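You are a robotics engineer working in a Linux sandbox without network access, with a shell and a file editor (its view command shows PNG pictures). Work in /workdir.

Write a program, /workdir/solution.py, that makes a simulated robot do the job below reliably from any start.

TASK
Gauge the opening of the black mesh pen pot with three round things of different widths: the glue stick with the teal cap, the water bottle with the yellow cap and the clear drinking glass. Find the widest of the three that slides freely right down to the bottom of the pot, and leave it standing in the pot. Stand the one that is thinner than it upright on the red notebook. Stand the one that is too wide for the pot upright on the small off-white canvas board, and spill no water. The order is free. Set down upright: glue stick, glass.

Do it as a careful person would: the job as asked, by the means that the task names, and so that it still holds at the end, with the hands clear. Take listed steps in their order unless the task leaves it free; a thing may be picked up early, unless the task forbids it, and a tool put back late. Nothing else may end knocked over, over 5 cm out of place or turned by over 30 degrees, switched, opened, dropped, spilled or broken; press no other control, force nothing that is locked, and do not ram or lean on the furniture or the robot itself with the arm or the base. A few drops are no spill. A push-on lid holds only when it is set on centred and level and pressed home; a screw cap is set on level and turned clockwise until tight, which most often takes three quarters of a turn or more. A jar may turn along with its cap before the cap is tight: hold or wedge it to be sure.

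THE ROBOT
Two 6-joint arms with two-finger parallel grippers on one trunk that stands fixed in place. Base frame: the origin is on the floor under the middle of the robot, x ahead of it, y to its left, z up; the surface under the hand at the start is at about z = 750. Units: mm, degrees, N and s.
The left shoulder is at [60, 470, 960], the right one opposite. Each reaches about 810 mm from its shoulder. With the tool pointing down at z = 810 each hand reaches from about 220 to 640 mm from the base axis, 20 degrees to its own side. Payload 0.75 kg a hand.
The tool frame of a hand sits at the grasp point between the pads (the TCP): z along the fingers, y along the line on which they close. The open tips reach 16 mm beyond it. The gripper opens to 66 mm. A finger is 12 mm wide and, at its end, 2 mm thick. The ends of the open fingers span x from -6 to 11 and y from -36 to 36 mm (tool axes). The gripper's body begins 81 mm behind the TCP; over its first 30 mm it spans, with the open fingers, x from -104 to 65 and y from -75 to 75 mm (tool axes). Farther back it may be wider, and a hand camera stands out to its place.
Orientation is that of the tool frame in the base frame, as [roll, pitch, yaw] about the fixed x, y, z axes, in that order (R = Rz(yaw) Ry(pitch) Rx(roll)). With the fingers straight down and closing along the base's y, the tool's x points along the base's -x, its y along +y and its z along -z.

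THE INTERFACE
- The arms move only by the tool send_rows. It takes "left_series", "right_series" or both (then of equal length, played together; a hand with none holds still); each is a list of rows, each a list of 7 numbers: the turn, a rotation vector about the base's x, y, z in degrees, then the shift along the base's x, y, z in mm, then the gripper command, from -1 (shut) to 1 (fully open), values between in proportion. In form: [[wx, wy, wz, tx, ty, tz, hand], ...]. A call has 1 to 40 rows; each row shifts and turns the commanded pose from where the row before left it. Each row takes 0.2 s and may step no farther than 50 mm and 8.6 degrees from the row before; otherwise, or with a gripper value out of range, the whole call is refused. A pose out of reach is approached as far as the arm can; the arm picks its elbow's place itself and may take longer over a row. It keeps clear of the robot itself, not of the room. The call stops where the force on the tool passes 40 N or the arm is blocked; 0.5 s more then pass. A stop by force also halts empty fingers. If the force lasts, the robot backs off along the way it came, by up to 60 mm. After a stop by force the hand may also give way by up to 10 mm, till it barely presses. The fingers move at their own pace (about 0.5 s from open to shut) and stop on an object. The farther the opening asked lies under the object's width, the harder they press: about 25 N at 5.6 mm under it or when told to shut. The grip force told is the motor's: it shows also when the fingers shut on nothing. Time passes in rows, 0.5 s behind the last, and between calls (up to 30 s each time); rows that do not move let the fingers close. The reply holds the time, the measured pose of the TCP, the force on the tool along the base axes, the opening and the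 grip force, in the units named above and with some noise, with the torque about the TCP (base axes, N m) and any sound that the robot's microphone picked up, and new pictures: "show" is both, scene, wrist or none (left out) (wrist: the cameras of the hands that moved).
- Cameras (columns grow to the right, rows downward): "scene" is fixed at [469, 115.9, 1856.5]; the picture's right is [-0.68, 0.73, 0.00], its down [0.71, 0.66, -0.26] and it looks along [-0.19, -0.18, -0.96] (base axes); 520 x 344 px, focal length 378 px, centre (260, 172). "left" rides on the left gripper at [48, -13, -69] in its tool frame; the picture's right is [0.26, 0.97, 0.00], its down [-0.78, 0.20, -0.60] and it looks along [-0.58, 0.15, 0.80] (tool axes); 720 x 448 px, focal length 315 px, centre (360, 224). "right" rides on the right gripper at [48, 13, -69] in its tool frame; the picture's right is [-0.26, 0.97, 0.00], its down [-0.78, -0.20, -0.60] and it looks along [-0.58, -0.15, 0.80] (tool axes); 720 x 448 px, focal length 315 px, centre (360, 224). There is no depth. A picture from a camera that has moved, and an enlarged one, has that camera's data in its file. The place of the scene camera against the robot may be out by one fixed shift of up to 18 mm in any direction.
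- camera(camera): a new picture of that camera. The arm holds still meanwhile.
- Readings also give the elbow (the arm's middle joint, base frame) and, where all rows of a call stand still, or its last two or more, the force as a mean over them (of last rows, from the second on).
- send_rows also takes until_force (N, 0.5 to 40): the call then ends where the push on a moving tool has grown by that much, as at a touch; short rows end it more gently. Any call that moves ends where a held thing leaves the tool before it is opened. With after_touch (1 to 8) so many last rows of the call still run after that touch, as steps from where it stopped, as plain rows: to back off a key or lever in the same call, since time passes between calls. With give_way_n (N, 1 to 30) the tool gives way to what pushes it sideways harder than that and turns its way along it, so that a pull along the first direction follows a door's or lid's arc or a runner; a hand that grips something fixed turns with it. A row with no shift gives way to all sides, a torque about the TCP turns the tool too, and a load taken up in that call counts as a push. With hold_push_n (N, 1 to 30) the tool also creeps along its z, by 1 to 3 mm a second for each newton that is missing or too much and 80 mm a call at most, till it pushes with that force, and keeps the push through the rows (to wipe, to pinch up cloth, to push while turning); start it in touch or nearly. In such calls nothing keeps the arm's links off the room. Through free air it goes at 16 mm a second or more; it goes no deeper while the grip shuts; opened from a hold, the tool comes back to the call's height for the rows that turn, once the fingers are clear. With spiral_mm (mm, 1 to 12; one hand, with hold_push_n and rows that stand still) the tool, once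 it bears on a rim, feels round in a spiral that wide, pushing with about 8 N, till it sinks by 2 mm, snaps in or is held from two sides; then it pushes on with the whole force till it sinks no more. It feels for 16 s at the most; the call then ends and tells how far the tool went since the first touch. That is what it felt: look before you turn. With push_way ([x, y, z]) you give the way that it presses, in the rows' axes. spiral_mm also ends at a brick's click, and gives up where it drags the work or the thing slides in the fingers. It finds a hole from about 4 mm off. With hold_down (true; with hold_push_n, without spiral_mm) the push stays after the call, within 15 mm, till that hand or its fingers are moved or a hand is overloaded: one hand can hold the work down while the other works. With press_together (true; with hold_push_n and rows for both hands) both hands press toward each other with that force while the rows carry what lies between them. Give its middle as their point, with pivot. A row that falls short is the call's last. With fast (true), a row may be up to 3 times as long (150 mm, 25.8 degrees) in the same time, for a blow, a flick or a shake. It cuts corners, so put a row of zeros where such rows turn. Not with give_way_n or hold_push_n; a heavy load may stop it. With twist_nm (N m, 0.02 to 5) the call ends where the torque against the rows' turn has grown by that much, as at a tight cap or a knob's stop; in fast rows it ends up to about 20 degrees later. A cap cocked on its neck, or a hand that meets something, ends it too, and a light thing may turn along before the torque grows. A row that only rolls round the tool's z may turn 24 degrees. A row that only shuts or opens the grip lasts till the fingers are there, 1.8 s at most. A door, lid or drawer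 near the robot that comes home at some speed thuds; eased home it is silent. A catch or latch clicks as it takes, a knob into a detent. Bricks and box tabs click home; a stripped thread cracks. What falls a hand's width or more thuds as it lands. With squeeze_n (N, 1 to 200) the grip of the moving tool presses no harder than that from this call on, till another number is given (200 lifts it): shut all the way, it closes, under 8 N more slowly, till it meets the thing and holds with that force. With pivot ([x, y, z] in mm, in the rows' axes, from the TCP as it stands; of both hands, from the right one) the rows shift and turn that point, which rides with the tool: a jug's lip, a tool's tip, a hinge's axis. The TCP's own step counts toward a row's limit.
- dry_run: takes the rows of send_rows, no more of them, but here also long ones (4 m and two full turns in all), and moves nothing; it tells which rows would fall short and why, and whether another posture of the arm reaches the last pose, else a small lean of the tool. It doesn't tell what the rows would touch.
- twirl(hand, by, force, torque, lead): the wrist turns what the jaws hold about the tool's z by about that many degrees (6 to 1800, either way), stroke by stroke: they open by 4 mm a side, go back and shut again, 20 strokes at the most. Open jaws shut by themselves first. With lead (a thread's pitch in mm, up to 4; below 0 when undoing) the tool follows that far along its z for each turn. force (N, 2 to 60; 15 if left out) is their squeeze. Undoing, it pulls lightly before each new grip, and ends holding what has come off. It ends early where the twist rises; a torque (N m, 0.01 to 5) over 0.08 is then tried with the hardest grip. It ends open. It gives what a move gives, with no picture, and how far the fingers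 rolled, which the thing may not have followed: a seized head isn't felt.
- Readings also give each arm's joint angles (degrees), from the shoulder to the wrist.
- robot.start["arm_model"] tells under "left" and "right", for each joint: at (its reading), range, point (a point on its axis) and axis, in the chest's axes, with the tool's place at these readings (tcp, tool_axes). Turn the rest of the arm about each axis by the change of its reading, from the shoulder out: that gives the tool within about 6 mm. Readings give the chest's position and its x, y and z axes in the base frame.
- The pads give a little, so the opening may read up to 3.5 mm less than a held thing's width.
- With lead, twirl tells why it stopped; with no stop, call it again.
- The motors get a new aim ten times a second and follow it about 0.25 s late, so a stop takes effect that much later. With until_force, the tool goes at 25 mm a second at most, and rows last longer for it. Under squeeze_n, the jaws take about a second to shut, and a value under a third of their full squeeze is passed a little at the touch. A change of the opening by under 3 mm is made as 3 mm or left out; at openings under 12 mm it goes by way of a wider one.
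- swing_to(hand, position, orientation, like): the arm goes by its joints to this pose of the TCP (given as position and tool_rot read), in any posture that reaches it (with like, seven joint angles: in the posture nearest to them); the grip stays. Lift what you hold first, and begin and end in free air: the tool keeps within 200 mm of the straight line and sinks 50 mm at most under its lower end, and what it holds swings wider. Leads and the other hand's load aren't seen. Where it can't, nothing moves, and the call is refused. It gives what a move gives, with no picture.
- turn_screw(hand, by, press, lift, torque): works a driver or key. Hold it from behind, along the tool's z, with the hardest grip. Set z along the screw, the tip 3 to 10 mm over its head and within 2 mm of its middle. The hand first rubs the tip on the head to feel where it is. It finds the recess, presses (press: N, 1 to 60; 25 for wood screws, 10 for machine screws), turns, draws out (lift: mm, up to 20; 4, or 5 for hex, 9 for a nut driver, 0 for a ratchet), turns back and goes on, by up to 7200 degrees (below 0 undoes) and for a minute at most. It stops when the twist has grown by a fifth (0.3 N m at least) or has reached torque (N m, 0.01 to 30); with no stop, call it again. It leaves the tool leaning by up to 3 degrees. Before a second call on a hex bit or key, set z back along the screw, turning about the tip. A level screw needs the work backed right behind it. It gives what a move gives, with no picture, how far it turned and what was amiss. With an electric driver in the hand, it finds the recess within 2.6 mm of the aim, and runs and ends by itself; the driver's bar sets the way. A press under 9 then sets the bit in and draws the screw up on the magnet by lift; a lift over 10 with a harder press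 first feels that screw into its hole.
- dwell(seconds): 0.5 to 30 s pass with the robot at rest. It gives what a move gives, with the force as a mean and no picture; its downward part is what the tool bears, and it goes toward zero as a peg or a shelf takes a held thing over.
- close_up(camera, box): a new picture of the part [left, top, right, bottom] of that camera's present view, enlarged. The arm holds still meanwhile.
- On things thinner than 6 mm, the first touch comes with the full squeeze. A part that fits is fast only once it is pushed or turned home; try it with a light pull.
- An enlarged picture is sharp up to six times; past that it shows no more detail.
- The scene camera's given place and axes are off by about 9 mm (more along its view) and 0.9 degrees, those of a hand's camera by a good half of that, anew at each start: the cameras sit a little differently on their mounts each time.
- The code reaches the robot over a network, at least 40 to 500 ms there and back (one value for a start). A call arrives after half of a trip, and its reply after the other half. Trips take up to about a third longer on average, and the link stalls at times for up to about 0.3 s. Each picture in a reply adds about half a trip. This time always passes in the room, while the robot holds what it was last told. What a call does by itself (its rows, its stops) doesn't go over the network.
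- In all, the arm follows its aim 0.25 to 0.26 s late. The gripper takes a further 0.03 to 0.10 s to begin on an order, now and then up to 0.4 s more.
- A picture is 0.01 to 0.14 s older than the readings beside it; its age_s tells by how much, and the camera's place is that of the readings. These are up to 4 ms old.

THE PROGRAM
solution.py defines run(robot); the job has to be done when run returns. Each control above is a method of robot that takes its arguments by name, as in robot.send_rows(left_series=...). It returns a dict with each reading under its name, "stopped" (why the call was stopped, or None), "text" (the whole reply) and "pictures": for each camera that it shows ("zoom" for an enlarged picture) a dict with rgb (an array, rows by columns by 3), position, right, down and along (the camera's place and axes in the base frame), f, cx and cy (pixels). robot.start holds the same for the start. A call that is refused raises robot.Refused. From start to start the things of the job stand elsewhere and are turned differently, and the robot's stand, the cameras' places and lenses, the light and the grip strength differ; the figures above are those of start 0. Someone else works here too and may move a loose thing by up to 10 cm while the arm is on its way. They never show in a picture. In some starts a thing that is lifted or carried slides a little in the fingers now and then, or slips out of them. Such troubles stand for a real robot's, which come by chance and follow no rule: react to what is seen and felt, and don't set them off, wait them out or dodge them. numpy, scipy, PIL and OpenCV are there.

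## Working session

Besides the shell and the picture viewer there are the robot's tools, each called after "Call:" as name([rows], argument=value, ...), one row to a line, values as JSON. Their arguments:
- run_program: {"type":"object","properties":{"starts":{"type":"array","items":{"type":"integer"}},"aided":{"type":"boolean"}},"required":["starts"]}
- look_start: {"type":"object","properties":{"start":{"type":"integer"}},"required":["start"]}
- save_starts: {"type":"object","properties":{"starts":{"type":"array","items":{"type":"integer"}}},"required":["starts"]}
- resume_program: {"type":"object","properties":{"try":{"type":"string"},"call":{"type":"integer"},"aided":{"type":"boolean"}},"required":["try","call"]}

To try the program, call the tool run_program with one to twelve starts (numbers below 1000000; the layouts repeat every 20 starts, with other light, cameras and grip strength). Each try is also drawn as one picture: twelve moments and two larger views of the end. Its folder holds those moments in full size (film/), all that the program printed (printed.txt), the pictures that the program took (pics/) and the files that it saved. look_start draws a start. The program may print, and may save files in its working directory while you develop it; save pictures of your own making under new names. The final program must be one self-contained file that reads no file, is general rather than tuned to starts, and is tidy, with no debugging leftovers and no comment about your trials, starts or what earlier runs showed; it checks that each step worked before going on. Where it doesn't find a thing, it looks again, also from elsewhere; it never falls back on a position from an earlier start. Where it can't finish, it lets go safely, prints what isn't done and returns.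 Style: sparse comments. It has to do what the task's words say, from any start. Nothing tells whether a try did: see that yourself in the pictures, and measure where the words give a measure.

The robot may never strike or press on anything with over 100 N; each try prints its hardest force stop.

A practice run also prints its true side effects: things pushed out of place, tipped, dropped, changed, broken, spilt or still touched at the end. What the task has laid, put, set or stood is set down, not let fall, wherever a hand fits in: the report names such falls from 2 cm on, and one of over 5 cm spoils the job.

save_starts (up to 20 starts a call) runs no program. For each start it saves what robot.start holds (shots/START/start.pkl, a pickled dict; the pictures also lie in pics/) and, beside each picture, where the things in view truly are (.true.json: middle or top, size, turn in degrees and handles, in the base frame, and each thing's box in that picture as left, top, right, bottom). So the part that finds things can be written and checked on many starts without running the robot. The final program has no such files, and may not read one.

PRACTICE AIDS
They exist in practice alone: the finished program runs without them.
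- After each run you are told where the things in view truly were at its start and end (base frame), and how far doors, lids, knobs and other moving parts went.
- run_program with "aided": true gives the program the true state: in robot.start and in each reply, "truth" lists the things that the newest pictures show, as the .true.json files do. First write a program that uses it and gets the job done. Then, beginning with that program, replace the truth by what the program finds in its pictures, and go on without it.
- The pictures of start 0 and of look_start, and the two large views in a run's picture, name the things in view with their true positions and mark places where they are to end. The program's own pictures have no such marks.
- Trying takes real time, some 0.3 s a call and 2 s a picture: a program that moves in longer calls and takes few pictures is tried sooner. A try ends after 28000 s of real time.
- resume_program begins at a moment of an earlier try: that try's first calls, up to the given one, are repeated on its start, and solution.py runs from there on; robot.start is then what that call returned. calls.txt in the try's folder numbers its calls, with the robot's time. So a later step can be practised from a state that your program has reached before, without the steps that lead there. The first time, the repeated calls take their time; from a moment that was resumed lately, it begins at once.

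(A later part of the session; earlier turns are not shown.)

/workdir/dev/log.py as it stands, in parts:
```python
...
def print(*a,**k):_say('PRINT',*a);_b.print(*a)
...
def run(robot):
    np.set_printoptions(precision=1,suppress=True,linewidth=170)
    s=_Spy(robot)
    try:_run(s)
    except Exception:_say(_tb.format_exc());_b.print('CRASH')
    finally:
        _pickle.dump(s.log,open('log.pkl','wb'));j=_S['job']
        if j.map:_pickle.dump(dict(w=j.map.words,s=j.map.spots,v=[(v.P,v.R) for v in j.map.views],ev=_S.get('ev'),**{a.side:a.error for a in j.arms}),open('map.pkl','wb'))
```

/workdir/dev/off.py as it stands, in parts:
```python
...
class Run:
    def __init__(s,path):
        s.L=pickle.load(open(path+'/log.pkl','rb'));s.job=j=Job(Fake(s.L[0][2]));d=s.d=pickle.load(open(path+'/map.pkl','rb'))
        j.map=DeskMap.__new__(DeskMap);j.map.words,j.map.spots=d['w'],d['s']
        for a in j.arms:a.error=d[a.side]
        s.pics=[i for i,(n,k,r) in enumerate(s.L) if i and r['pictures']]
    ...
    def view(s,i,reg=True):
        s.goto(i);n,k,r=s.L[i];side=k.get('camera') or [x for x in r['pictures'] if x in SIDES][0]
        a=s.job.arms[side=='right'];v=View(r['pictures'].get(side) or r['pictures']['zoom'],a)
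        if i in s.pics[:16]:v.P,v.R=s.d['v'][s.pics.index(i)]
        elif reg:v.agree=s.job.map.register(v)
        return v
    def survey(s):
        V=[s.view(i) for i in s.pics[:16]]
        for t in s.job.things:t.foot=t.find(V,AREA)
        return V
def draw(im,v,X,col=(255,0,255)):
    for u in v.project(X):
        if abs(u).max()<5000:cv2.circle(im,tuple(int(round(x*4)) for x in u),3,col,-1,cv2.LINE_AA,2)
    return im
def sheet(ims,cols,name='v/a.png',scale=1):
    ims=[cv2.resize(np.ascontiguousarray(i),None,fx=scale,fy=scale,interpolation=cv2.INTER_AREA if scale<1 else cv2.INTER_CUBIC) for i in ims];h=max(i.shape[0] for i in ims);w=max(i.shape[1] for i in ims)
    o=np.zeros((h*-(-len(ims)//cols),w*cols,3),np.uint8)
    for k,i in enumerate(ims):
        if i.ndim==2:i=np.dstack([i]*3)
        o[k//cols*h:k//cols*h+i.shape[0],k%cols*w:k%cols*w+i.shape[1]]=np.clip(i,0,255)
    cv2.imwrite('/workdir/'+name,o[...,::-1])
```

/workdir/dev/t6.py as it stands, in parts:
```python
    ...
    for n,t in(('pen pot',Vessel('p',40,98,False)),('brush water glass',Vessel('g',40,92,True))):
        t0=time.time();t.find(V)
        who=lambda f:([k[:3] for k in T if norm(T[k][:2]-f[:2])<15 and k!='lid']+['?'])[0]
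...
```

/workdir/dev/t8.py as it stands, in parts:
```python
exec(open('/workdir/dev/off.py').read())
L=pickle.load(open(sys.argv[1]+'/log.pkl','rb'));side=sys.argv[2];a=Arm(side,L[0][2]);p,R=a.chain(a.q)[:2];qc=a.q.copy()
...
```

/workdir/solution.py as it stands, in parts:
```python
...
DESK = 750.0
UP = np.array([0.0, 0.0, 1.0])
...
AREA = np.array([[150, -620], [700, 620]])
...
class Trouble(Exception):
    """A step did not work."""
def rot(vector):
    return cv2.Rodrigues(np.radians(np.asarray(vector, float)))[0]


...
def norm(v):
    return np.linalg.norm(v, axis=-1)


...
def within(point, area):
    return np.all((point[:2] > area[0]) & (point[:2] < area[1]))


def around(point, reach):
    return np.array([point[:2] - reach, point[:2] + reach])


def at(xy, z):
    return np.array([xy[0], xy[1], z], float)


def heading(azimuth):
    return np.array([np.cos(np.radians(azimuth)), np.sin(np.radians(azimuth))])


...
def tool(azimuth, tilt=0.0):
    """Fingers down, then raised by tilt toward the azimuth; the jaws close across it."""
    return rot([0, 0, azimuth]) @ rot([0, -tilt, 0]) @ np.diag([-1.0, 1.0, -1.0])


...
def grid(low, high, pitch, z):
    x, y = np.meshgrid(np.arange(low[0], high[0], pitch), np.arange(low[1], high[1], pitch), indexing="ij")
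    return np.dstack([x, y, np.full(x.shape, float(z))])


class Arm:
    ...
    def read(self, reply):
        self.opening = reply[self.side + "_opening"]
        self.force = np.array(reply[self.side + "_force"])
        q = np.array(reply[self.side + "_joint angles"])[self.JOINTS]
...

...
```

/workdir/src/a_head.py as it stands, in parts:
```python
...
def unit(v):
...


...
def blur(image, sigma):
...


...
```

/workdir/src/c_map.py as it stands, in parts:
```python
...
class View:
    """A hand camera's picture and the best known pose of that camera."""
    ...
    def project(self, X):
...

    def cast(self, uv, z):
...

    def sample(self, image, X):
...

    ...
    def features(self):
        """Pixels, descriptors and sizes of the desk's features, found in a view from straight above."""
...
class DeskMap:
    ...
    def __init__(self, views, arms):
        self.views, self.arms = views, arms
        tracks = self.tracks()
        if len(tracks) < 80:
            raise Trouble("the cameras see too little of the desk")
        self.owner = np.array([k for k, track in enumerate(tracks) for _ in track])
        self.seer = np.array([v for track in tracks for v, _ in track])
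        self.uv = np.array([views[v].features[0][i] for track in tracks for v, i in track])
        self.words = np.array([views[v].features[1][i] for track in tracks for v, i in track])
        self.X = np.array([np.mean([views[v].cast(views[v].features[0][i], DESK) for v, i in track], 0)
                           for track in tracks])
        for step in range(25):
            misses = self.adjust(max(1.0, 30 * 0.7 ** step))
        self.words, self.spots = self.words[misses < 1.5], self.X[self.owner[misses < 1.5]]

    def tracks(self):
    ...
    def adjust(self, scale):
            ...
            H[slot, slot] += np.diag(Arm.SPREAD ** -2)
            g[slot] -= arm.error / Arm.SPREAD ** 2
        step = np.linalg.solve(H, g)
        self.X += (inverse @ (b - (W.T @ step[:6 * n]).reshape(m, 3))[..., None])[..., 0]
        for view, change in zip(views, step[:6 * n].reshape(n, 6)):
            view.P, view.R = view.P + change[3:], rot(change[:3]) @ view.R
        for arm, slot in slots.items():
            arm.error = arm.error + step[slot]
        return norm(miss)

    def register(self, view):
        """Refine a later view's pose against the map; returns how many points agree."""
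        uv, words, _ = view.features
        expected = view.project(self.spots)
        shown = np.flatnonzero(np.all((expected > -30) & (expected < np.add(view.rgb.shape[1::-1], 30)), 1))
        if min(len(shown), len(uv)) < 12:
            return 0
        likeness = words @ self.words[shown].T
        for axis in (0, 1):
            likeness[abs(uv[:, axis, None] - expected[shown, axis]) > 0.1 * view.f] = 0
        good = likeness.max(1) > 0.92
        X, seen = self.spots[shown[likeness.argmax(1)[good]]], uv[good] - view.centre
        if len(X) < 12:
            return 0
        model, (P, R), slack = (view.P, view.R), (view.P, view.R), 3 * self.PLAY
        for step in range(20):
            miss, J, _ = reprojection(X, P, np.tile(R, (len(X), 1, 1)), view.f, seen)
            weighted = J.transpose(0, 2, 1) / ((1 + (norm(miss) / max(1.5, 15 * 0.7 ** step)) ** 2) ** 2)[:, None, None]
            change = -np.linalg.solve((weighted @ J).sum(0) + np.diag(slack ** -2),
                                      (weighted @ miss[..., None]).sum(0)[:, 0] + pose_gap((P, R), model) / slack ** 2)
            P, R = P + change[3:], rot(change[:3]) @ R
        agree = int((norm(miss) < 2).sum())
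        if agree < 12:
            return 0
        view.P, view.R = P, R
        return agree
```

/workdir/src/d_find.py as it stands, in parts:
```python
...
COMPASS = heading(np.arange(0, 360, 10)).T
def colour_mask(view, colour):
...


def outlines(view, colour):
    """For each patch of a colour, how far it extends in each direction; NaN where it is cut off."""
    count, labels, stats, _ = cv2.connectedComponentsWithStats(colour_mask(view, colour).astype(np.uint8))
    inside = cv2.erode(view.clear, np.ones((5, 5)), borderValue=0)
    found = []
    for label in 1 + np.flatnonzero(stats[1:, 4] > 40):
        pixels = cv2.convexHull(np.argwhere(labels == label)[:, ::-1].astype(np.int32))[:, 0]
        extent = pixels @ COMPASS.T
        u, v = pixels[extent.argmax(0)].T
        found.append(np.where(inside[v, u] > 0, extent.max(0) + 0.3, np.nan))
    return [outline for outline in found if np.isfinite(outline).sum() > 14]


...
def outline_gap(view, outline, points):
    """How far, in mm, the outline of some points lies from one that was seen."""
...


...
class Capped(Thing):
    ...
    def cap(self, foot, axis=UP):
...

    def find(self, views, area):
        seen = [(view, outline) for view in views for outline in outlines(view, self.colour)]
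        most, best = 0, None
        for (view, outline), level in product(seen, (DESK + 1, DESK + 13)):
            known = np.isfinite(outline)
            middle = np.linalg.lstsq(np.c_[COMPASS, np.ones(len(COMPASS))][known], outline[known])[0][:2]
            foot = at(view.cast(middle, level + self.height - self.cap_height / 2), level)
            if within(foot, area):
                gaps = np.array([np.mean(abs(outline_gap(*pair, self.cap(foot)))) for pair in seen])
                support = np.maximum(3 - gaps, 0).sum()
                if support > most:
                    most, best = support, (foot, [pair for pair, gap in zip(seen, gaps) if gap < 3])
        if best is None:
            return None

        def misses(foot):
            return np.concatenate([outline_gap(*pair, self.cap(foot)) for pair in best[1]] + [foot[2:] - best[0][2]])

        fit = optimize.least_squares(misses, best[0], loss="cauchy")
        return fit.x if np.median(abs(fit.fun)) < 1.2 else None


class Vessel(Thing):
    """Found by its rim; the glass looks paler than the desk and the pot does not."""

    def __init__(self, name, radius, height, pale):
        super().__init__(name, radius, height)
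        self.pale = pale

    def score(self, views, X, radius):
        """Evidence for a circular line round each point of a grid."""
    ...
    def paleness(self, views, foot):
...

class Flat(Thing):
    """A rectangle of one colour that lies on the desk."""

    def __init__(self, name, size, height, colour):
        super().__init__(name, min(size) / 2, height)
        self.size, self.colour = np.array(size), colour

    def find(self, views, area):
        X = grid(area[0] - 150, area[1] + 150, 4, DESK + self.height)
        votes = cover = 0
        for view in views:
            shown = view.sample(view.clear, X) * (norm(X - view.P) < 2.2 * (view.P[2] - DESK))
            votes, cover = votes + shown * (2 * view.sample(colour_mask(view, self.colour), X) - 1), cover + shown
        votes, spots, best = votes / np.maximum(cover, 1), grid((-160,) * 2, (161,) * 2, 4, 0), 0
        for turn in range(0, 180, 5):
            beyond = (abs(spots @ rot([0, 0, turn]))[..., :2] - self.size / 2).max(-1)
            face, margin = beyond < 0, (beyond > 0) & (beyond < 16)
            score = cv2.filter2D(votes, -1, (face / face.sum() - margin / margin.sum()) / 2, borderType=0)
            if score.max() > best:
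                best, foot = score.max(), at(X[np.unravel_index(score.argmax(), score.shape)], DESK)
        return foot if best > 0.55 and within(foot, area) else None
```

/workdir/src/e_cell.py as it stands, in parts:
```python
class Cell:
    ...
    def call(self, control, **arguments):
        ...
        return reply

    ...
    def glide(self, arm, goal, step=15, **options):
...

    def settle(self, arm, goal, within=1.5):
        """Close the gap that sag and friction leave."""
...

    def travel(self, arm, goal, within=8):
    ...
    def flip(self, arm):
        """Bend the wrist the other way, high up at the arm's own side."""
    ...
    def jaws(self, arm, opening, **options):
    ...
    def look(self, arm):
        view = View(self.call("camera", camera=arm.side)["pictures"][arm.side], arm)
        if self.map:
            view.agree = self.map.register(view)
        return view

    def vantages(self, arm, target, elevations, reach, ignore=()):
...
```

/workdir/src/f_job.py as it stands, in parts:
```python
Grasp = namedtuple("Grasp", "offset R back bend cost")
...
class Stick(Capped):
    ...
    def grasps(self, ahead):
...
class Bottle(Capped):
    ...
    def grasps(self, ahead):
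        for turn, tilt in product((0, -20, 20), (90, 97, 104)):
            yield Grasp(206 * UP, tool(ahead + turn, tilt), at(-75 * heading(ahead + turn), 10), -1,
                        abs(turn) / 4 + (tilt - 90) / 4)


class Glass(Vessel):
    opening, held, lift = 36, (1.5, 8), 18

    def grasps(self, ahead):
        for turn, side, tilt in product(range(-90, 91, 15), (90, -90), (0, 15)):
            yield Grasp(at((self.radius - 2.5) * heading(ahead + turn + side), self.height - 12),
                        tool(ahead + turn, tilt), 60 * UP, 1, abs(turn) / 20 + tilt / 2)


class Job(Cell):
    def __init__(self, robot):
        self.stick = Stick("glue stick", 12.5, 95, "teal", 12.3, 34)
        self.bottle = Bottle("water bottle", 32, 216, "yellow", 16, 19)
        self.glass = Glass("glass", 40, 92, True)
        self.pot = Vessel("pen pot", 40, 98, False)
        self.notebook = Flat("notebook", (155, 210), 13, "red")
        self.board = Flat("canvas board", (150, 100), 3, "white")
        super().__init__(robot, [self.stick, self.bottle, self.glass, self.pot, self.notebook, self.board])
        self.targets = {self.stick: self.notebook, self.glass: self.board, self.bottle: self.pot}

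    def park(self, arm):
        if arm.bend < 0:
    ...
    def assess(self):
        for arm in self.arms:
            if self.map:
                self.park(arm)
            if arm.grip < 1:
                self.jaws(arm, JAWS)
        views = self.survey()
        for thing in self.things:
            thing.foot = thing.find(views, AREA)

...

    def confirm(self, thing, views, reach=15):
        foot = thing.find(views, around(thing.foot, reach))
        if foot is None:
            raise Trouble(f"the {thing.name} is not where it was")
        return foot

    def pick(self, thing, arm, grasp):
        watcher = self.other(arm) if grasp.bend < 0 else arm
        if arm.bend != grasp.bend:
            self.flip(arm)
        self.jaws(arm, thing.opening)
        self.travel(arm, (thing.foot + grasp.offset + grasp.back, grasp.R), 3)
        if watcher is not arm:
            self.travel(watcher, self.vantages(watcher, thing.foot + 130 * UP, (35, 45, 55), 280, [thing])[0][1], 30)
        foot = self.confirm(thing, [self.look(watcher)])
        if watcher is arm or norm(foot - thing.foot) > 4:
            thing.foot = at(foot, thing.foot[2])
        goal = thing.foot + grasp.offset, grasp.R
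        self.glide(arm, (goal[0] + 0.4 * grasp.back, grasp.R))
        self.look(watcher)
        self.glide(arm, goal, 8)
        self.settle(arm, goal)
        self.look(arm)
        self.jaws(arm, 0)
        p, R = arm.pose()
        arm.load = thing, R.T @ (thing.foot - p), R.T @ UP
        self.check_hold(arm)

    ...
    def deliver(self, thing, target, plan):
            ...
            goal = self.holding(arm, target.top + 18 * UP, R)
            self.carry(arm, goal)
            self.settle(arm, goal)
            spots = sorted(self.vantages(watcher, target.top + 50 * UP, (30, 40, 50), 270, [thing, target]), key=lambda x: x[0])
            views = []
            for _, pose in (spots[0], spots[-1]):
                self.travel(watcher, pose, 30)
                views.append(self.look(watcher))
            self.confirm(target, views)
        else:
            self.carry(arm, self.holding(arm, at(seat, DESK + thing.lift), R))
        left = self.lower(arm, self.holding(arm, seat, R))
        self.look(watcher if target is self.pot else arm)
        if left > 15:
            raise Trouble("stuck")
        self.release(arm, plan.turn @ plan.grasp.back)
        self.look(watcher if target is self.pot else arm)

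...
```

```bash
cd /workdir && python3 - <<'E'
p='/workdir/src/d_find.py';s=open(p).read()
a=s.index('    def find(self, views, area):\n        seen');b=s.index('class Vessel')
s=s[:a]+'''    def find(self, views):
        seen = [(view, outline) for view in views for outline in outlines(view, self.colour)]
        most, best = 0, None
        for (view, outline), level in product(seen, (DESK + 1, DESK + 13)):
            known = np.isfinite(outline)
            middle = np.linalg.lstsq(np.c_[COMPASS, np.ones(len(COMPASS))][known], outline[known])[0][:2]
            foot = at(view.cast(middle, level + self.height - self.cap_height / 2), level)
            gaps = np.array([np.mean(abs(outline_gap(*pair, self.cap(foot)))) for pair in seen])
            support = np.maximum(3 - gaps, 0).sum()
            if within(foot, AREA) and support > most and np.sum(gaps < 3) > 1:
                most, best = support, ([pair for pair, gap in zip(seen, gaps) if gap < 3], foot)
        return best and self.fit(*best)

    def fit(self, seen, guess):
        def misses(foot):
            return np.concatenate([outline_gap(*pair, self.cap(foot)) for pair in seen] + [3 * (foot - guess)[2:]])

        fit = optimize.least_squares(misses, guess, loss="cauchy")
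        return fit.x if np.median(abs(fit.fun)) < 1.2 else None

    def refind(self, view, guess):
        seen = [(view, outline) for outline in outlines(view, self.colour)]
        nearest = min(seen, key=lambda pair: np.mean(abs(outline_gap(*pair, self.cap(guess)))), default=None)
        return nearest and self.fit([nearest], guess)


'''+s[b:]
a=s.index('    def find(self, views, area):\n        X = grid(area[0] - 48');b=s.index('class Flat')
s=s[:a]+'''    def peaks(self, views, area, level):
        X = grid(area[0] - 48, area[1] + 48, 1, level + self.height - 1.5)
        score = self.score(views, X, self.radius - 1.5)
        peaks = np.argwhere((score == ndimage.maximum_filter(score, 61)) & (score > 0.2))
        for i, j in sorted(peaks, key=lambda peak: -score[tuple(peak)]):
            near = np.s_[max(i - 2, 0):i + 3, max(j - 2, 0):j + 3]
            weight = np.maximum(score[near] - 0.7 * score[i, j], 0)
            if within(X[i, j], area):
                yield at(np.tensordot(weight, X[near], 2) / weight.sum(), level)

    def find(self, views):
        return next((foot for foot in self.peaks(views, AREA, DESK)
                     if (self.paleness(views, foot) > 0.18) == self.pale), None)

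    def refind(self, view, guess):
        return next(self.peaks([view], around(guess, 15), guess[2]), None)


'''+s[b:]
s=s.replace('''    def find(self, views, area):
        X = grid(area[0] - 150, area[1] + 150, 4,''','''    def find(self, views):
        X = grid(AREA[0] - 100, AREA[1] + 100, 4,''').replace('best > 0.55 and within(foot, area)','best > 0.5 and within(foot, AREA)')
s=s.replace('''    count, labels, stats, _ = cv2.connectedComponentsWithStats(colour_mask(view, colour).astype(np.uint8))''','''    mask = cv2.morphologyEx(colour_mask(view, colour).astype(np.uint8), cv2.MORPH_CLOSE, np.ones((3, 3)))
    _, labels, stats, _ = cv2.connectedComponentsWithStats(mask)''')
open(p,'w').write(s)

p='/workdir/src/c_map.py';s=open(p).read()
s=s[:s.index('    def register(')].rstrip()+'\n\n\n'
s=s.replace("        self.words = np.array([views[v].features[1][i] for track in tracks for v, i in track])\n","")
s=s.replace('''            misses = self.adjust(max(1.0, 30 * 0.7 ** step))
        self.words, self.spots = self.words[misses < 1.5], self.X[self.owner[misses < 1.5]]
''','''            self.adjust(max(1.0, 30 * 0.7 ** step))
''').replace("        return norm(miss)\n","")
open(p,'w').write(s)
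p='/workdir/src/e_cell.py';s=open(p).read()
s=s.replace('''        view = View(self.call("camera", camera=arm.side)["pictures"][arm.side], arm)
        if self.map:
            view.agree = self.map.register(view)
        return view
''','''        return View(self.call("camera", camera=arm.side)["pictures"][arm.side], arm)
''')
open(p,'w').write(s)
p='/workdir/src/f_job.py';s=open(p).read()
s=s.replace('thing.find(views, AREA)','thing.find(views)')
a=s.index('    def confirm(');b=s.index('        self.jaws(arm, 0)')
s=s[:a]+'''    def confirm(self, arm, thing):
        foot = thing.refind(self.look(arm), thing.foot)
        if foot is None or norm(foot - thing.foot) > 15:
            raise Trouble(f"the {thing.name} is not where it was")
        return at(foot, thing.foot[2])

    def pick(self, thing, arm, grasp):
        if arm.bend != grasp.bend:
            self.flip(arm)
        self.jaws(arm, thing.opening)
        self.travel(arm, (thing.foot + grasp.offset + grasp.back, grasp.R), 4)
        for share in (0.55, 0):
            thing.foot = self.confirm(arm, thing)
            goal = thing.foot + grasp.offset + share * grasp.back, grasp.R
            self.glide(arm, goal, 10)
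        self.settle(arm, goal)
        self.look(arm)
'''+s[b:]
s=s.replace('''            yield Grasp(at((self.radius - 2.5) * heading(ahead + turn + side), self.height - 12),
                        tool(ahead + turn, tilt), 60 * UP, 1, abs(turn) / 20 + tilt / 2)''','''            R = tool(ahead + turn, tilt) @ rot([-3.5 * np.sign(side), 0, 0])
            wall = at((self.radius - 3) * heading(ahead + turn + side), self.height - 12)
            yield Grasp(wall - 3 * R[:, 0], R, 65 * UP, 1, abs(turn) / 20 + tilt / 2)''')
s=s.replace('''            self.look(watcher)
            self.park(watcher)
''','').replace('''            self.confirm(target, views)
''','')
open(p,'w').write(s)
p='/workdir/dev/log.py';s=open(p).read()
s=s.replace("w=j.map.words,s=j.map.spots,","");open(p,'w').write(s)
p='/workdir/dev/off.py';s=open(p).read()
s=s.replace(";j.map.words,j.map.spots=d['w'],d['s']","").replace("        elif reg:v.agree=s.job.map.register(v)\n","").replace('t.find(V,AREA)','t.find(V)');open(p,'w').write(s)
E
python3 - <<'E'
exec(open('/workdir/dev/off.py').read())
g=Glass('g',40,92,True)
for gr in list(g.grasps(0))[24:28]:print(gr.offset,gr.R[:,2]*100)
E
cat src/*.py dev/log.py > solution.py
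```

```text
[ 3. 37. 80.] [  0.    6.1 -99.8]
[ 2.9 37.  80.8] [ 25.8   6.1 -96.4]
[  3. -37.  80.] [  0.   -6.1 -99.8]
[  2.9 -37.   80.8] [ 25.8  -6.1 -96.4]
```

```bash
cd /workdir && sed -i 's/rot(\[-3.5 \* np.sign(side), 0, 0\])/rot([3.5 * np.sign(side), 0, 0])/' src/f_job.py && cat src/*.py dev/log.py > solution.py; cat > dev/sum.sh <<'E'
#!/bin/bash
# short digest of runs: dev/sum.sh 012
for d in /workdir/runs/$1_start*; do echo "== ${d##*/}"; grep -E "MOVED ([4-9]|[0-9][0-9])|TROUBLE|STOPPED|PRINT|Error|${2:-lower}" $d/out.txt | grep -vE "(pick|deliver|carry|settle|travel) TROUBLE" | cut -c1-170 | tr -s ' '; done
E
chmod +x dev/sum.sh
```

```text
(no output)
```

Call:
run_program(starts=[0,1,2,3,4,5], aided=true)

```text
start 0: the program ran to its end; ended at 212 s after 101 calls; force stops 0; side effects: none; picture: runs/012_start0/film.png
truly, at the start (base frame, mm): glue stick middle [527.0, 86.0, 798.0], turned 151.0 degrees; notebook middle [434.0, 262.0, 756.0], turned 57.0 degrees; water bottle middle [551.0, -213.0, 856.0], turned -4.0 degrees; pen pot middle [412.0, -69.0, 799.0], turned -174.0 degrees; brush water glass middle [424.0, -257.0, 796.0], turned 7.0 degrees; small canvas board middle [380.0, -470.0, 751.0], turned -35.0 degrees; lid middle [551.0, -213.0, 960.0], turned -4.0 degrees
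truly, at the end (base frame, mm): glue stick middle [439.0, 261.0, 811.0], turned 161.0 degrees; notebook middle [434.0, 262.0, 756.0], turned 57.0 degrees; water bottle middle [551.0, -213.0, 856.0], turned -4.0 degrees; pen pot middle [412.0, -69.0, 799.0], turned -174.0 degrees; brush water glass middle [384.0, -467.0, 799.0], turned -16.0 degrees; small canvas board middle [380.0, -470.0, 751.0], turned -35.0 degrees; lid middle [551.0, -213.0, 960.0], turned -4.0 degrees; white eraser middle [630.0, -355.0, 756.0], turned -65.0 degrees; clear ruler middle [665.0, -121.0, 764.0], turned 92.0 degrees; short yellow pencil middle [676.0, -101.0, 768.0], turned 71.0 degrees; drawing of the hut middle [705.0, -100.0, 763.0], its own corners [[810.0, -249.0, 763.0], [810.0, 48.0, 763.0], [600.0, 48.0, 763.0], [600.0, -249.0, 763.0]], 100% lying open; green writing pad middle [710.0, -103.0, 761.0], turned 93.0 degrees; blue lap board middle [718.0, -101.0, 755.0], turned 91.0 degrees; green soft lead pencil middle [595.0, -500.0, 754.0], turned 86.0 degrees; protractor middle [736.0, -403.0, 751.0], turned -98.0 degrees; even-sided set square middle [733.0, -536.0, 751.0], turned -86.0 degrees
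truly, parts that move: lamp shade turns from -50 (shut) to 50 (open) degrees: -0 at the start, -0 to -0 on the way, -0 at the end; watercolour box lid turns from 0 (shut) to 115 (open) degrees: 115 at the start, 115 to 115 on the way, 115 at the end
CRASH

start 1: the program ran to its end; ended at 190 s after 91 calls; force stops 0; side effects: none; picture: runs/012_start1/film.png
truly, at the start (base frame, mm): glue stick middle [402.0, 141.0, 798.0], turned 16.0 degrees; notebook middle [462.0, 358.0, 756.0], turned -114.0 degrees; water bottle middle [388.0, -14.0, 856.0], turned -161.0 degrees; pen pot middle [512.0, 24.0, 799.0], turned -110.0 degrees; brush water glass middle [511.0, -241.0, 796.0], turned -130.0 degrees; small canvas board middle [463.0, -389.0, 751.0], turned -100.0 degrees; lid middle [388.0, -14.0, 960.0], turned -161.0 degrees; white eraser middle [630.0, -305.0, 756.0], turned -65.0 degrees; clear ruler middle [665.0, -71.0, 764.0], turned 92.0 degrees; short yellow pencil middle [676.0, -51.0, 768.0], turned 71.0 degrees; green soft lead pencil middle [595.0, -450.0, 754.0], turned 86.0 degrees
truly, at the end (base frame, mm): glue stick middle [459.0, 355.0, 811.0], turned 44.0 degrees; notebook middle [462.0, 358.0, 756.0], turned -113.0 degrees; water bottle middle [388.0, -14.0, 856.0], turned -161.0 degrees; pen pot middle [512.0, 24.0, 799.0], turned -110.0 degrees; brush water glass middle [464.0, -386.0, 799.0], turned -146.0 degrees; small canvas board middle [463.0, -389.0, 751.0], turned -100.0 degrees; lid middle [388.0, -14.0, 960.0], turned -161.0 degrees; clear ruler middle [665.0, -71.0, 764.0], turned 92.0 degrees; short yellow pencil middle [676.0, -51.0, 768.0], turned 71.0 degrees; drawing of the hut middle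 [705.0, -50.0, 763.0], its own corners [[810.0, -198.0, 763.0], [810.0, 99.0, 763.0], [600.0, 98.0, 763.0], [600.0, -199.0, 763.0]], 100% lying open; green writing pad middle [710.0, -52.0, 761.0], turned 93.0 degrees; blue lap board middle [718.0, -51.0, 755.0], turned 91.0 degrees; art brush middle [615.0, 350.0, 755.0], turned -91.0 degrees
truly, parts that move: lamp shade turns from -50 (shut) to 50 (open) degrees: -0 at the start, -0 to -0 on the way, -0 at the end; watercolour box lid turns from 0 (shut) to 115 (open) degrees: 115 at the start, 115 to 115 on the way, 115 at the end; lamp arm turns from -25 (shut) to 45 (open) degrees: -0 at the start, -0 to -0 on the way, -0 at the end
CRASH

start 2: the program ran to its end; ended at 198 s after 98 calls; force stops 0; side effects: none; picture: runs/012_start2/film.png
truly, at the start (base frame, mm): glue stick middle [447.0, 200.0, 798.0], turned -134.0 degrees; notebook middle [321.0, 336.0, 756.0], turned -175.0 degrees; water bottle middle [458.0, -67.0, 856.0], turned -80.0 degrees; pen pot middle [417.0, 100.0, 799.0], turned -104.0 degrees; brush water glass middle [443.0, -162.0, 796.0], turned -176.0 degrees; small canvas board middle [367.0, -397.0, 751.0], turned 71.0 degrees; lid middle [458.0, -67.0, 960.0], turned -80.0 degrees
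truly, at the end (base frame, mm): glue stick middle [321.0, 333.0, 811.0], turned -126.0 degrees; notebook middle [321.0, 336.0, 756.0], turned -175.0 degrees; water bottle middle [458.0, -67.0, 856.0], turned -80.0 degrees; pen pot middle [417.0, 100.0, 799.0], turned -104.0 degrees; brush water glass middle [363.0, -399.0, 799.0], turned 157.0 degrees; small canvas board middle [367.0, -397.0, 751.0], turned 71.0 degrees; lid middle [458.0, -67.0, 960.0], turned -80.0 degrees; white eraser middle [580.0, -255.0, 756.0], turned -65.0 degrees; clear ruler middle [615.0, -21.0, 764.0], turned 92.0 degrees; short yellow pencil middle [626.0, -1.0, 768.0], turned 71.0 degrees; drawing of the hut middle [655.0, 0.0, 763.0], its own corners [[760.0, -149.0, 763.0], [760.0, 148.0, 763.0], [550.0, 148.0, 763.0], [550.0, -149.0, 763.0]], 100% lying open; green writing pad middle [660.0, -2.0, 761.0], turned 93.0 degrees; blue lap board middle [668.0, -1.0, 755.0], turned 91.0 degrees; green soft lead pencil middle [545.0, -400.0, 754.0], turned 86.0 degrees; protractor middle [686.0, -303.0, 751.0], turned -98.0 degrees; art brush middle [565.0, 400.0, 755.0], turned -91.0 degrees
truly, parts that move: left table drawer slides from 0 (shut) to 320 (open) mm: 0 at the start, 0 to 0 on the way, 0 at the end; watercolour box lid turns from 0 (shut) to 115 (open) degrees: 115 at the start, 115 to 115 on the way, 115 at the end; right table drawer slides from 0 (shut) to 320 (open) mm: 0 at the start, 0 to 0 on the way, 0 at the end; shavings drawer slides from 0 (shut) to 50 (open) mm: 0 at the start, 0 to 0 on the way, 0 at the end; sharpener crank turns from 0 (shut) to 360 (open) degrees: 0 at the start, 0 to 0 on the way, 0 at the end
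CRASH

start 3: the program ran to its end; ended at 188 s after 99 calls; force stops 0; side effects: none; picture: runs/012_start3/film.png
truly, at the start (base frame, mm): glue stick middle [409.0, 149.0, 798.0], turned 41.0 degrees; notebook middle [428.0, 374.0, 756.0], turned -52.0 degrees; water bottle middle [409.0, -63.0, 856.0], turned -91.0 degrees; pen pot middle [456.0, 72.0, 799.0], turned -84.0 degrees; brush water glass middle [448.0, -194.0, 796.0], turned 5.0 degrees; small canvas board middle [366.0, -379.0, 751.0], turned 41.0 degrees; lid middle [409.0, -63.0, 960.0], turned -91.0 degrees; clear ruler middle [665.0, -71.0, 764.0], turned 92.0 degrees; art brush middle [615.0, 350.0, 755.0], turned -91.0 degrees
truly, at the end (base frame, mm): glue stick middle [431.0, 368.0, 811.0], turned 69.0 degrees; notebook middle [428.0, 374.0, 756.0], turned -52.0 degrees; water bottle middle [409.0, -63.0, 856.0], turned -91.0 degrees; pen pot middle [456.0, 72.0, 799.0], turned -84.0 degrees; brush water glass middle [361.0, -378.0, 799.0], turned -9.0 degrees; small canvas board middle [366.0, -379.0, 751.0], turned 41.0 degrees; lid middle [409.0, -63.0, 960.0], turned -91.0 degrees; clear ruler middle [665.0, -71.0, 764.0], turned 92.0 degrees; short yellow pencil middle [676.0, -51.0, 768.0], turned 71.0 degrees; drawing of the hut middle [705.0, -50.0, 763.0], its own corners [[810.0, -198.0, 763.0], [810.0, 99.0, 763.0], [600.0, 98.0, 763.0], [600.0, -199.0, 763.0]], 100% lying open; green writing pad middle [710.0, -52.0, 761.0], turned 93.0 degrees; blue lap board middle [718.0, -51.0, 755.0], turned 91.0 degrees
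truly, parts that move: left table drawer slides from 0 (shut) to 320 (open) mm: 0 at the start, 0 to 0 on the way, 0 at the end; lamp shade turns from -50 (shut) to 50 (open) degrees: -0 at the start, -0 to -0 on the way, -0 at the end; right table drawer slides from 0 (shut) to 320 (open) mm: 0 at the start, 0 to 0 on the way, 0 at the end; watercolour box lid turns from 0 (shut) to 115 (open) degrees: 115 at the start, 115 to 115 on the way, 115 at the end
CRASH

start 4: the program ran to its end; ended at 204 s after 94 calls; force stops 0; side effects: none; picture: runs/012_start4/film.png
truly, at the start (base frame, mm): glue stick middle [426.0, 145.0, 798.0], turned 65.0 degrees; notebook middle [415.0, 431.0, 756.0], turned -108.0 degrees; water bottle middle [353.0, -39.0, 856.0], turned 76.0 degrees; pen pot middle [484.0, 11.0, 799.0], turned 95.0 degrees; brush water glass middle [417.0, -158.0, 796.0], turned -77.0 degrees; small canvas board middle [355.0, -354.0, 751.0], turned 9.0 degrees; lid middle [353.0, -39.0, 960.0], turned 76.0 degrees; art brush middle [565.0, 400.0, 755.0], turned -91.0 degrees; white eraser middle [580.0, -255.0, 756.0], turned -65.0 degrees; art brush middle [605.0, 400.0, 755.0], turned -88.0 degrees; short yellow pencil middle [626.0, -1.0, 768.0], turned 71.0 degrees; lamp shade middle [684.0, 42.0, 1272.0], turned to -0.0 degrees (shut -50.0, open 50.0); clear ruler middle [615.0, -21.0, 764.0], turned 92.0 degrees; drawing of the hut middle [655.0, 0.0, 763.0], its own corners [[760.0, -149.0, 763.0], [760.0, 148.0, 763.0], [550.0, 148.0, 763.0], [550.0, -149.0, 763.0]], 100% lying open; green writing pad middle [660.0, -2.0, 761.0], turned 93.0 degrees
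truly, at the end (base frame, mm): glue stick middle [418.0, 429.0, 811.0], turned 97.0 degrees; notebook middle [415.0, 431.0, 756.0], turned -108.0 degrees; water bottle middle [353.0, -39.0, 856.0], turned 76.0 degrees; pen pot middle [484.0, 11.0, 799.0], turned 95.0 degrees; brush water glass middle [353.0, -351.0, 799.0], turned -106.0 degrees; small canvas board middle [355.0, -354.0, 751.0], turned 9.0 degrees; lid middle [353.0, -39.0, 960.0], turned 76.0 degrees; clear ruler middle [615.0, -21.0, 764.0], turned 92.0 degrees; short yellow pencil middle [626.0, -1.0, 768.0], turned 71.0 degrees; drawing of the hut middle [655.0, 0.0, 763.0], its own corners [[760.0, -149.0, 763.0], [760.0, 148.0, 763.0], [550.0, 148.0, 763.0], [550.0, -149.0, 763.0]], 100% lying open; green writing pad middle [660.0, -2.0, 761.0], turned 93.0 degrees; blue lap board middle [668.0, -1.0, 755.0], turned 91.0 degrees; green soft lead pencil middle [545.0, -400.0, 754.0], turned 86.0 degrees; white eraser middle [580.0, -255.0, 756.0], turned -65.0 degrees
truly, parts that move: lamp shade turns from -50 (shut) to 50 (open) degrees: -0 at the start, -0 to -0 on the way, -0 at the end; watercolour box lid turns from 0 (shut) to 115 (open) degrees: 115 at the start, 115 to 115 on the way, 115 at the end; shavings drawer slides from 0 (shut) to 50 (open) mm: 0 at the start, 0 to 0 on the way, 0 at the end
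CRASH

start 5: the program ran to its end; ended at 203 s after 93 calls; force stops 0; side effects: none; picture: runs/012_start5/film.png
truly, at the start (base frame, mm): glue stick middle [480.0, 115.0, 798.0], turned -143.0 degrees; notebook middle [411.0, 309.0, 756.0], turned 33.0 degrees; water bottle middle [506.0, -165.0, 856.0], turned 49.0 degrees; pen pot middle [484.0, -3.0, 799.0], turned 170.0 degrees; brush water glass middle [393.0, -133.0, 796.0], turned 127.0 degrees; small canvas board middle [475.0, -334.0, 751.0], turned -6.0 degrees; lid middle [506.0, -165.0, 960.0], turned 49.0 degrees; art brush middle [615.0, 300.0, 755.0], turned -91.0 degrees
truly, at the end (base frame, mm): glue stick middle [416.0, 306.0, 811.0], turned -129.0 degrees; notebook middle [411.0, 309.0, 756.0], turned 33.0 degrees; water bottle middle [506.0, -165.0, 856.0], turned 49.0 degrees; pen pot middle [484.0, -3.0, 799.0], turned 170.0 degrees; brush water glass middle [475.0, -335.0, 799.0], turned 99.0 degrees; small canvas board middle [475.0, -334.0, 751.0], turned -6.0 degrees; lid middle [506.0, -165.0, 960.0], turned 49.0 degrees; clear ruler middle [665.0, -121.0, 764.0], turned 92.0 degrees; white eraser middle [630.0, -355.0, 756.0], turned -65.0 degrees; short yellow pencil middle [676.0, -101.0, 768.0], turned 71.0 degrees; drawing of the hut middle [705.0, -100.0, 763.0], its own corners [[810.0, -248.0, 763.0], [810.0, 49.0, 763.0], [600.0, 48.0, 763.0], [600.0, -249.0, 763.0]], 100% lying open; green writing pad middle [710.0, -102.0, 761.0], turned 93.0 degrees; blue lap board middle [718.0, -101.0, 755.0], turned 91.0 degrees; green soft lead pencil middle [595.0, -500.0, 754.0], turned 86.0 degrees; protractor middle [736.0, -403.0, 751.0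], turned -98.0 degrees; lamp shade middle [734.0, -58.0, 1272.0], turned to -0.0 degrees (shut -50.0, open 50.0)
truly, parts that move: lamp shade turns from -50 (shut) to 50 (open) degrees: -0 at the start, -0 to -0 on the way, -0 at the end; watercolour box lid turns from 0 (shut) to 115 (open) degrees: 115 at the start, 115 to 115 on the way, 115 at the end
CRASH
```

```bash
cd /workdir && dev/sum.sh 012
```

```text
== 012_start0
 121 c52 lower left ([440.8 260. 840.2]) -> -0.1 
 161 c74 ~ glass [ 429 -253 751 0] MOVED 6
 189 c90 lower right ([ 362.1 -440.9 836.7]) -> -2.5 
 211 c101 confirm TROUBLE the water bottle is not where it was
== 012_start1
 111 c51 lower left ([452.8 351.9 839.9]) -> -0.4 
 162 c80 lower right ([ 452.2 -351.6 829.6]) -> -0.7 
 189 c91 confirm TROUBLE the water bottle is not where it was
== 012_start2
 118 c55 lower left ([327.2 333. 842.5]) -> 0.3 
 175 c87 lower right ([ 343. -437.8 830.3]) -> -0.4 
 197 c98 confirm TROUBLE the water bottle is not where it was
== 012_start3
 112 c57 lower left ([421. 368.7 836.4]) -> 1.0 
 163 c88 lower right ([ 374.7 -414.5 833. ]) -> -1.1 
 188 c99 confirm TROUBLE the water bottle is not where it was
== 012_start4
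 119 c53 lower left ([414.7 433.2 842.1]) -> -1.0 
 149 c68 ~ glass [ 420 -152 750 1] MOVED 6
 176 c83 lower right ([ 373.5 -379.1 831.4]) -> 3.9 
 203 c94 confirm TROUBLE the water bottle is not where it was
== 012_start5
 115 c50 lower left ([408.6 306.6 841.4]) -> 0.8 
 177 c82 lower right ([ 437.3 -325.6 831.7]) -> -0.4 
 202 c93 confirm TROUBLE the water bottle is not where it was
```

```bash
cd /workdir && python3 - <<'E'
exec(open('/workdir/dev/off.py').read())
ims=[]
for s in range(6):
    r=Run('runs/012_start%d'%s);j=r.job;V=[r.view(i) for i in r.pics[:16]];b=j.bottle;b.foot=b.find(V)
    v=r.view(r.pics[-1]);im=v.rgb.copy();c=v.project(b.top-10*UP).astype(int);sl=np.s_[max(c[1]-70,0):c[1]+70,c[0]-80:c[0]+80]
    ims.append(draw(im,v,b.cap(b.foot))[sl]);ims.append(255*colour_mask(v,'yellow')[sl])
sheet(ims,6,scale=1.6)
E
```

```text
(no output)
```

View /workdir/v/a.png

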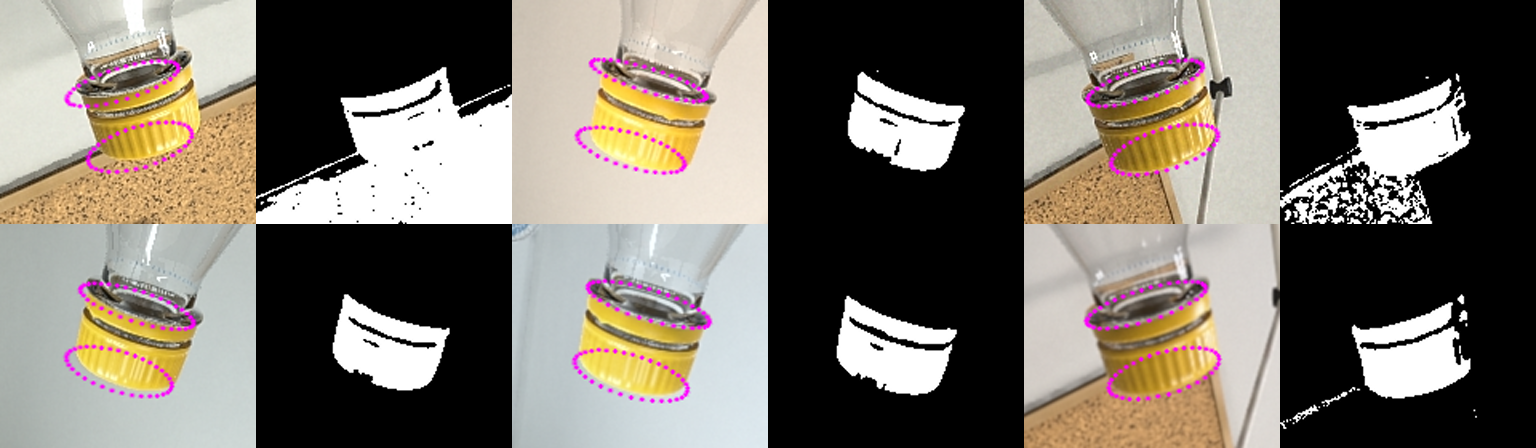

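```bash
cd /workdir && python3 - <<'E'
p='/workdir/src/f_job.py';s=open(p).read()
s=s.replace('''                        abs(turn) / 4 + (tilt - 90) / 4)
''','''                        abs(turn) / 4 + (tilt - 90) / 4)

    def refind(self, view, guess):
        """Find the cap from the side, by the steps in yellowness at its edges."""
        red, green, blue = cv2.split(blur(view.rgb.astype(np.float32), 1))
        yellow = np.clip((np.minimum(red, green) - blue) / (red + 20), 0, 0.6)
        toward = unit(at(view.P - guess, 0))
        axes = np.array([toward, np.cross(UP, toward), UP])
        low, high = self.height - self.cap_height, self.height - 1
        edges = [((0, side * 15.6, z), (0, side, 0)) for side in (1, -1) for z in np.linspace(low + 1, high - 2, 12)]
        edges += [((*15.6 * heading(angle), z), (0, 0, side))
                  for z, side in ((low, -1), (high, 1)) for angle in range(-55, 56, 10)]
        points, outward = np.array(edges).transpose(1, 0, 2) @ axes
        shifts = np.array(list(product(range(-24, 25, 4), np.arange(-12, 12.1, 0.5), np.arange(-8, 8.1, 0.5))))
        X = guess + points + (shifts @ axes)[:, None]
        score = (view.sample(yellow, X - outward) - view.sample(yellow, X + outward)).mean(1)
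        depth, across, up = shifts[score.argmax()]
        self.debug = shifts[score.argmax()], score.max()
        if score.max() < 0.1 or abs(depth) > 16:
            return None
        foot = guess + np.array([depth, across, up]) @ axes
        sight = unit(foot + high * UP - view.P)
        return foot + sight * ((guess - foot) @ toward) / (sight @ toward)
''')
open(p,'w').write(s)
E
python3 - <<'E'
exec(open('/workdir/dev/off.py').read())
for s in range(6):
    r=Run('runs/012_start%d'%s);j=r.job;V=[r.view(i) for i in r.pics[:16]];b=j.bottle;b.foot=b.find(V)
    v=r.view(r.pics[-1]);t=time.time();f=b.refind(v,b.foot);print(b.foot,f-b.foot,b.debug,time.time()-t)
    for d in([25,0,0],[0,25,0],[20,20,0],[-20,20,0]):print('   ',b.refind(v,b.foot+d) is None,b.debug[0],'%.2f'%b.debug[1],end='')
    print()
E
```

```text
[ 553.8 -216.1  750. ] [-1.4  3.7 -1. ] (array([ 0., -4., -1.]), np.float32(0.26265246)) 0.1505722999572754
    True [ 24.  -11.5  -1. ] 0.26    True [16. 12. -2.] 0.07    True [24.  6.  0.] 0.26    True [ 4. -1.  1.] 0.06
[382.9 -15.9 748.8] [1.9 1.5 0.3] (array([-4. , -2.5,  1.5]), np.float32(0.32258347)) 0.08745813369750977
    True [24. 12. -1.] 0.14    False [ 0.  11.5 -3. ] 0.17    True [ 4. 12.  0.] 0.06    True [-24.   -6.5  -0.5] 0.24
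[459.2 -72.4 750.4] [0.  0.  0.5] (array([ 4.,  0., -1.]), np.float32(0.23732294)) 0.14021849632263184
    True [ 24.  -12.   -0.5] 0.19    True [20. 12.  0.] 0.09    True [24.  3.  2.] 0.19    True [20.  12.  -5.5] 0.04
[405.2 -63.8 749.8] [ 1.2  0.9 -1. ] (array([ 0. , -1.5, -1. ]), np.float32(0.38087562)) 0.0810854434967041
    True [24.  12.  -2.5] 0.13    False [ 4.  11.5 -6.5] 0.19    True [12. 12. -4.] 0.06    True [-24.  -6.  -2.] 0.35
[356.5 -33.  749.3] [0.  0.  0.1] (array([-4. ,  0. ,  1.5]), np.float32(0.38152757)) 0.07995486259460449
    True [24.  12.  -1.5] 0.09    False [ 0.  12.  -4.5] 0.19    True [ 8.  12.  -1.5] 0.05    True [-24.   -6.5  -1. ] 0.27
[ 504.4 -165.4  750.8] [-0.5  0.9  0.5] (array([ 0. , -1. ,  0.5]), np.float32(0.22879624)) 0.08329486846923828
    True [ 24.  -11.5   0. ] 0.23    True [24. 12. -2.] 0.07    True [24.   5.5  1.5] 0.21    True [16.   9.5 -4.5] 0.04
```

```bash
cd /workdir && sed -i 's/if score.max() < 0.1 or abs(depth) > 16:/if score.max() < 0.1 or abs(depth) > 16 or abs(across) > 10:/' src/f_job.py && cat src/*.py dev/log.py > solution.py
```

```text
(no output)
```

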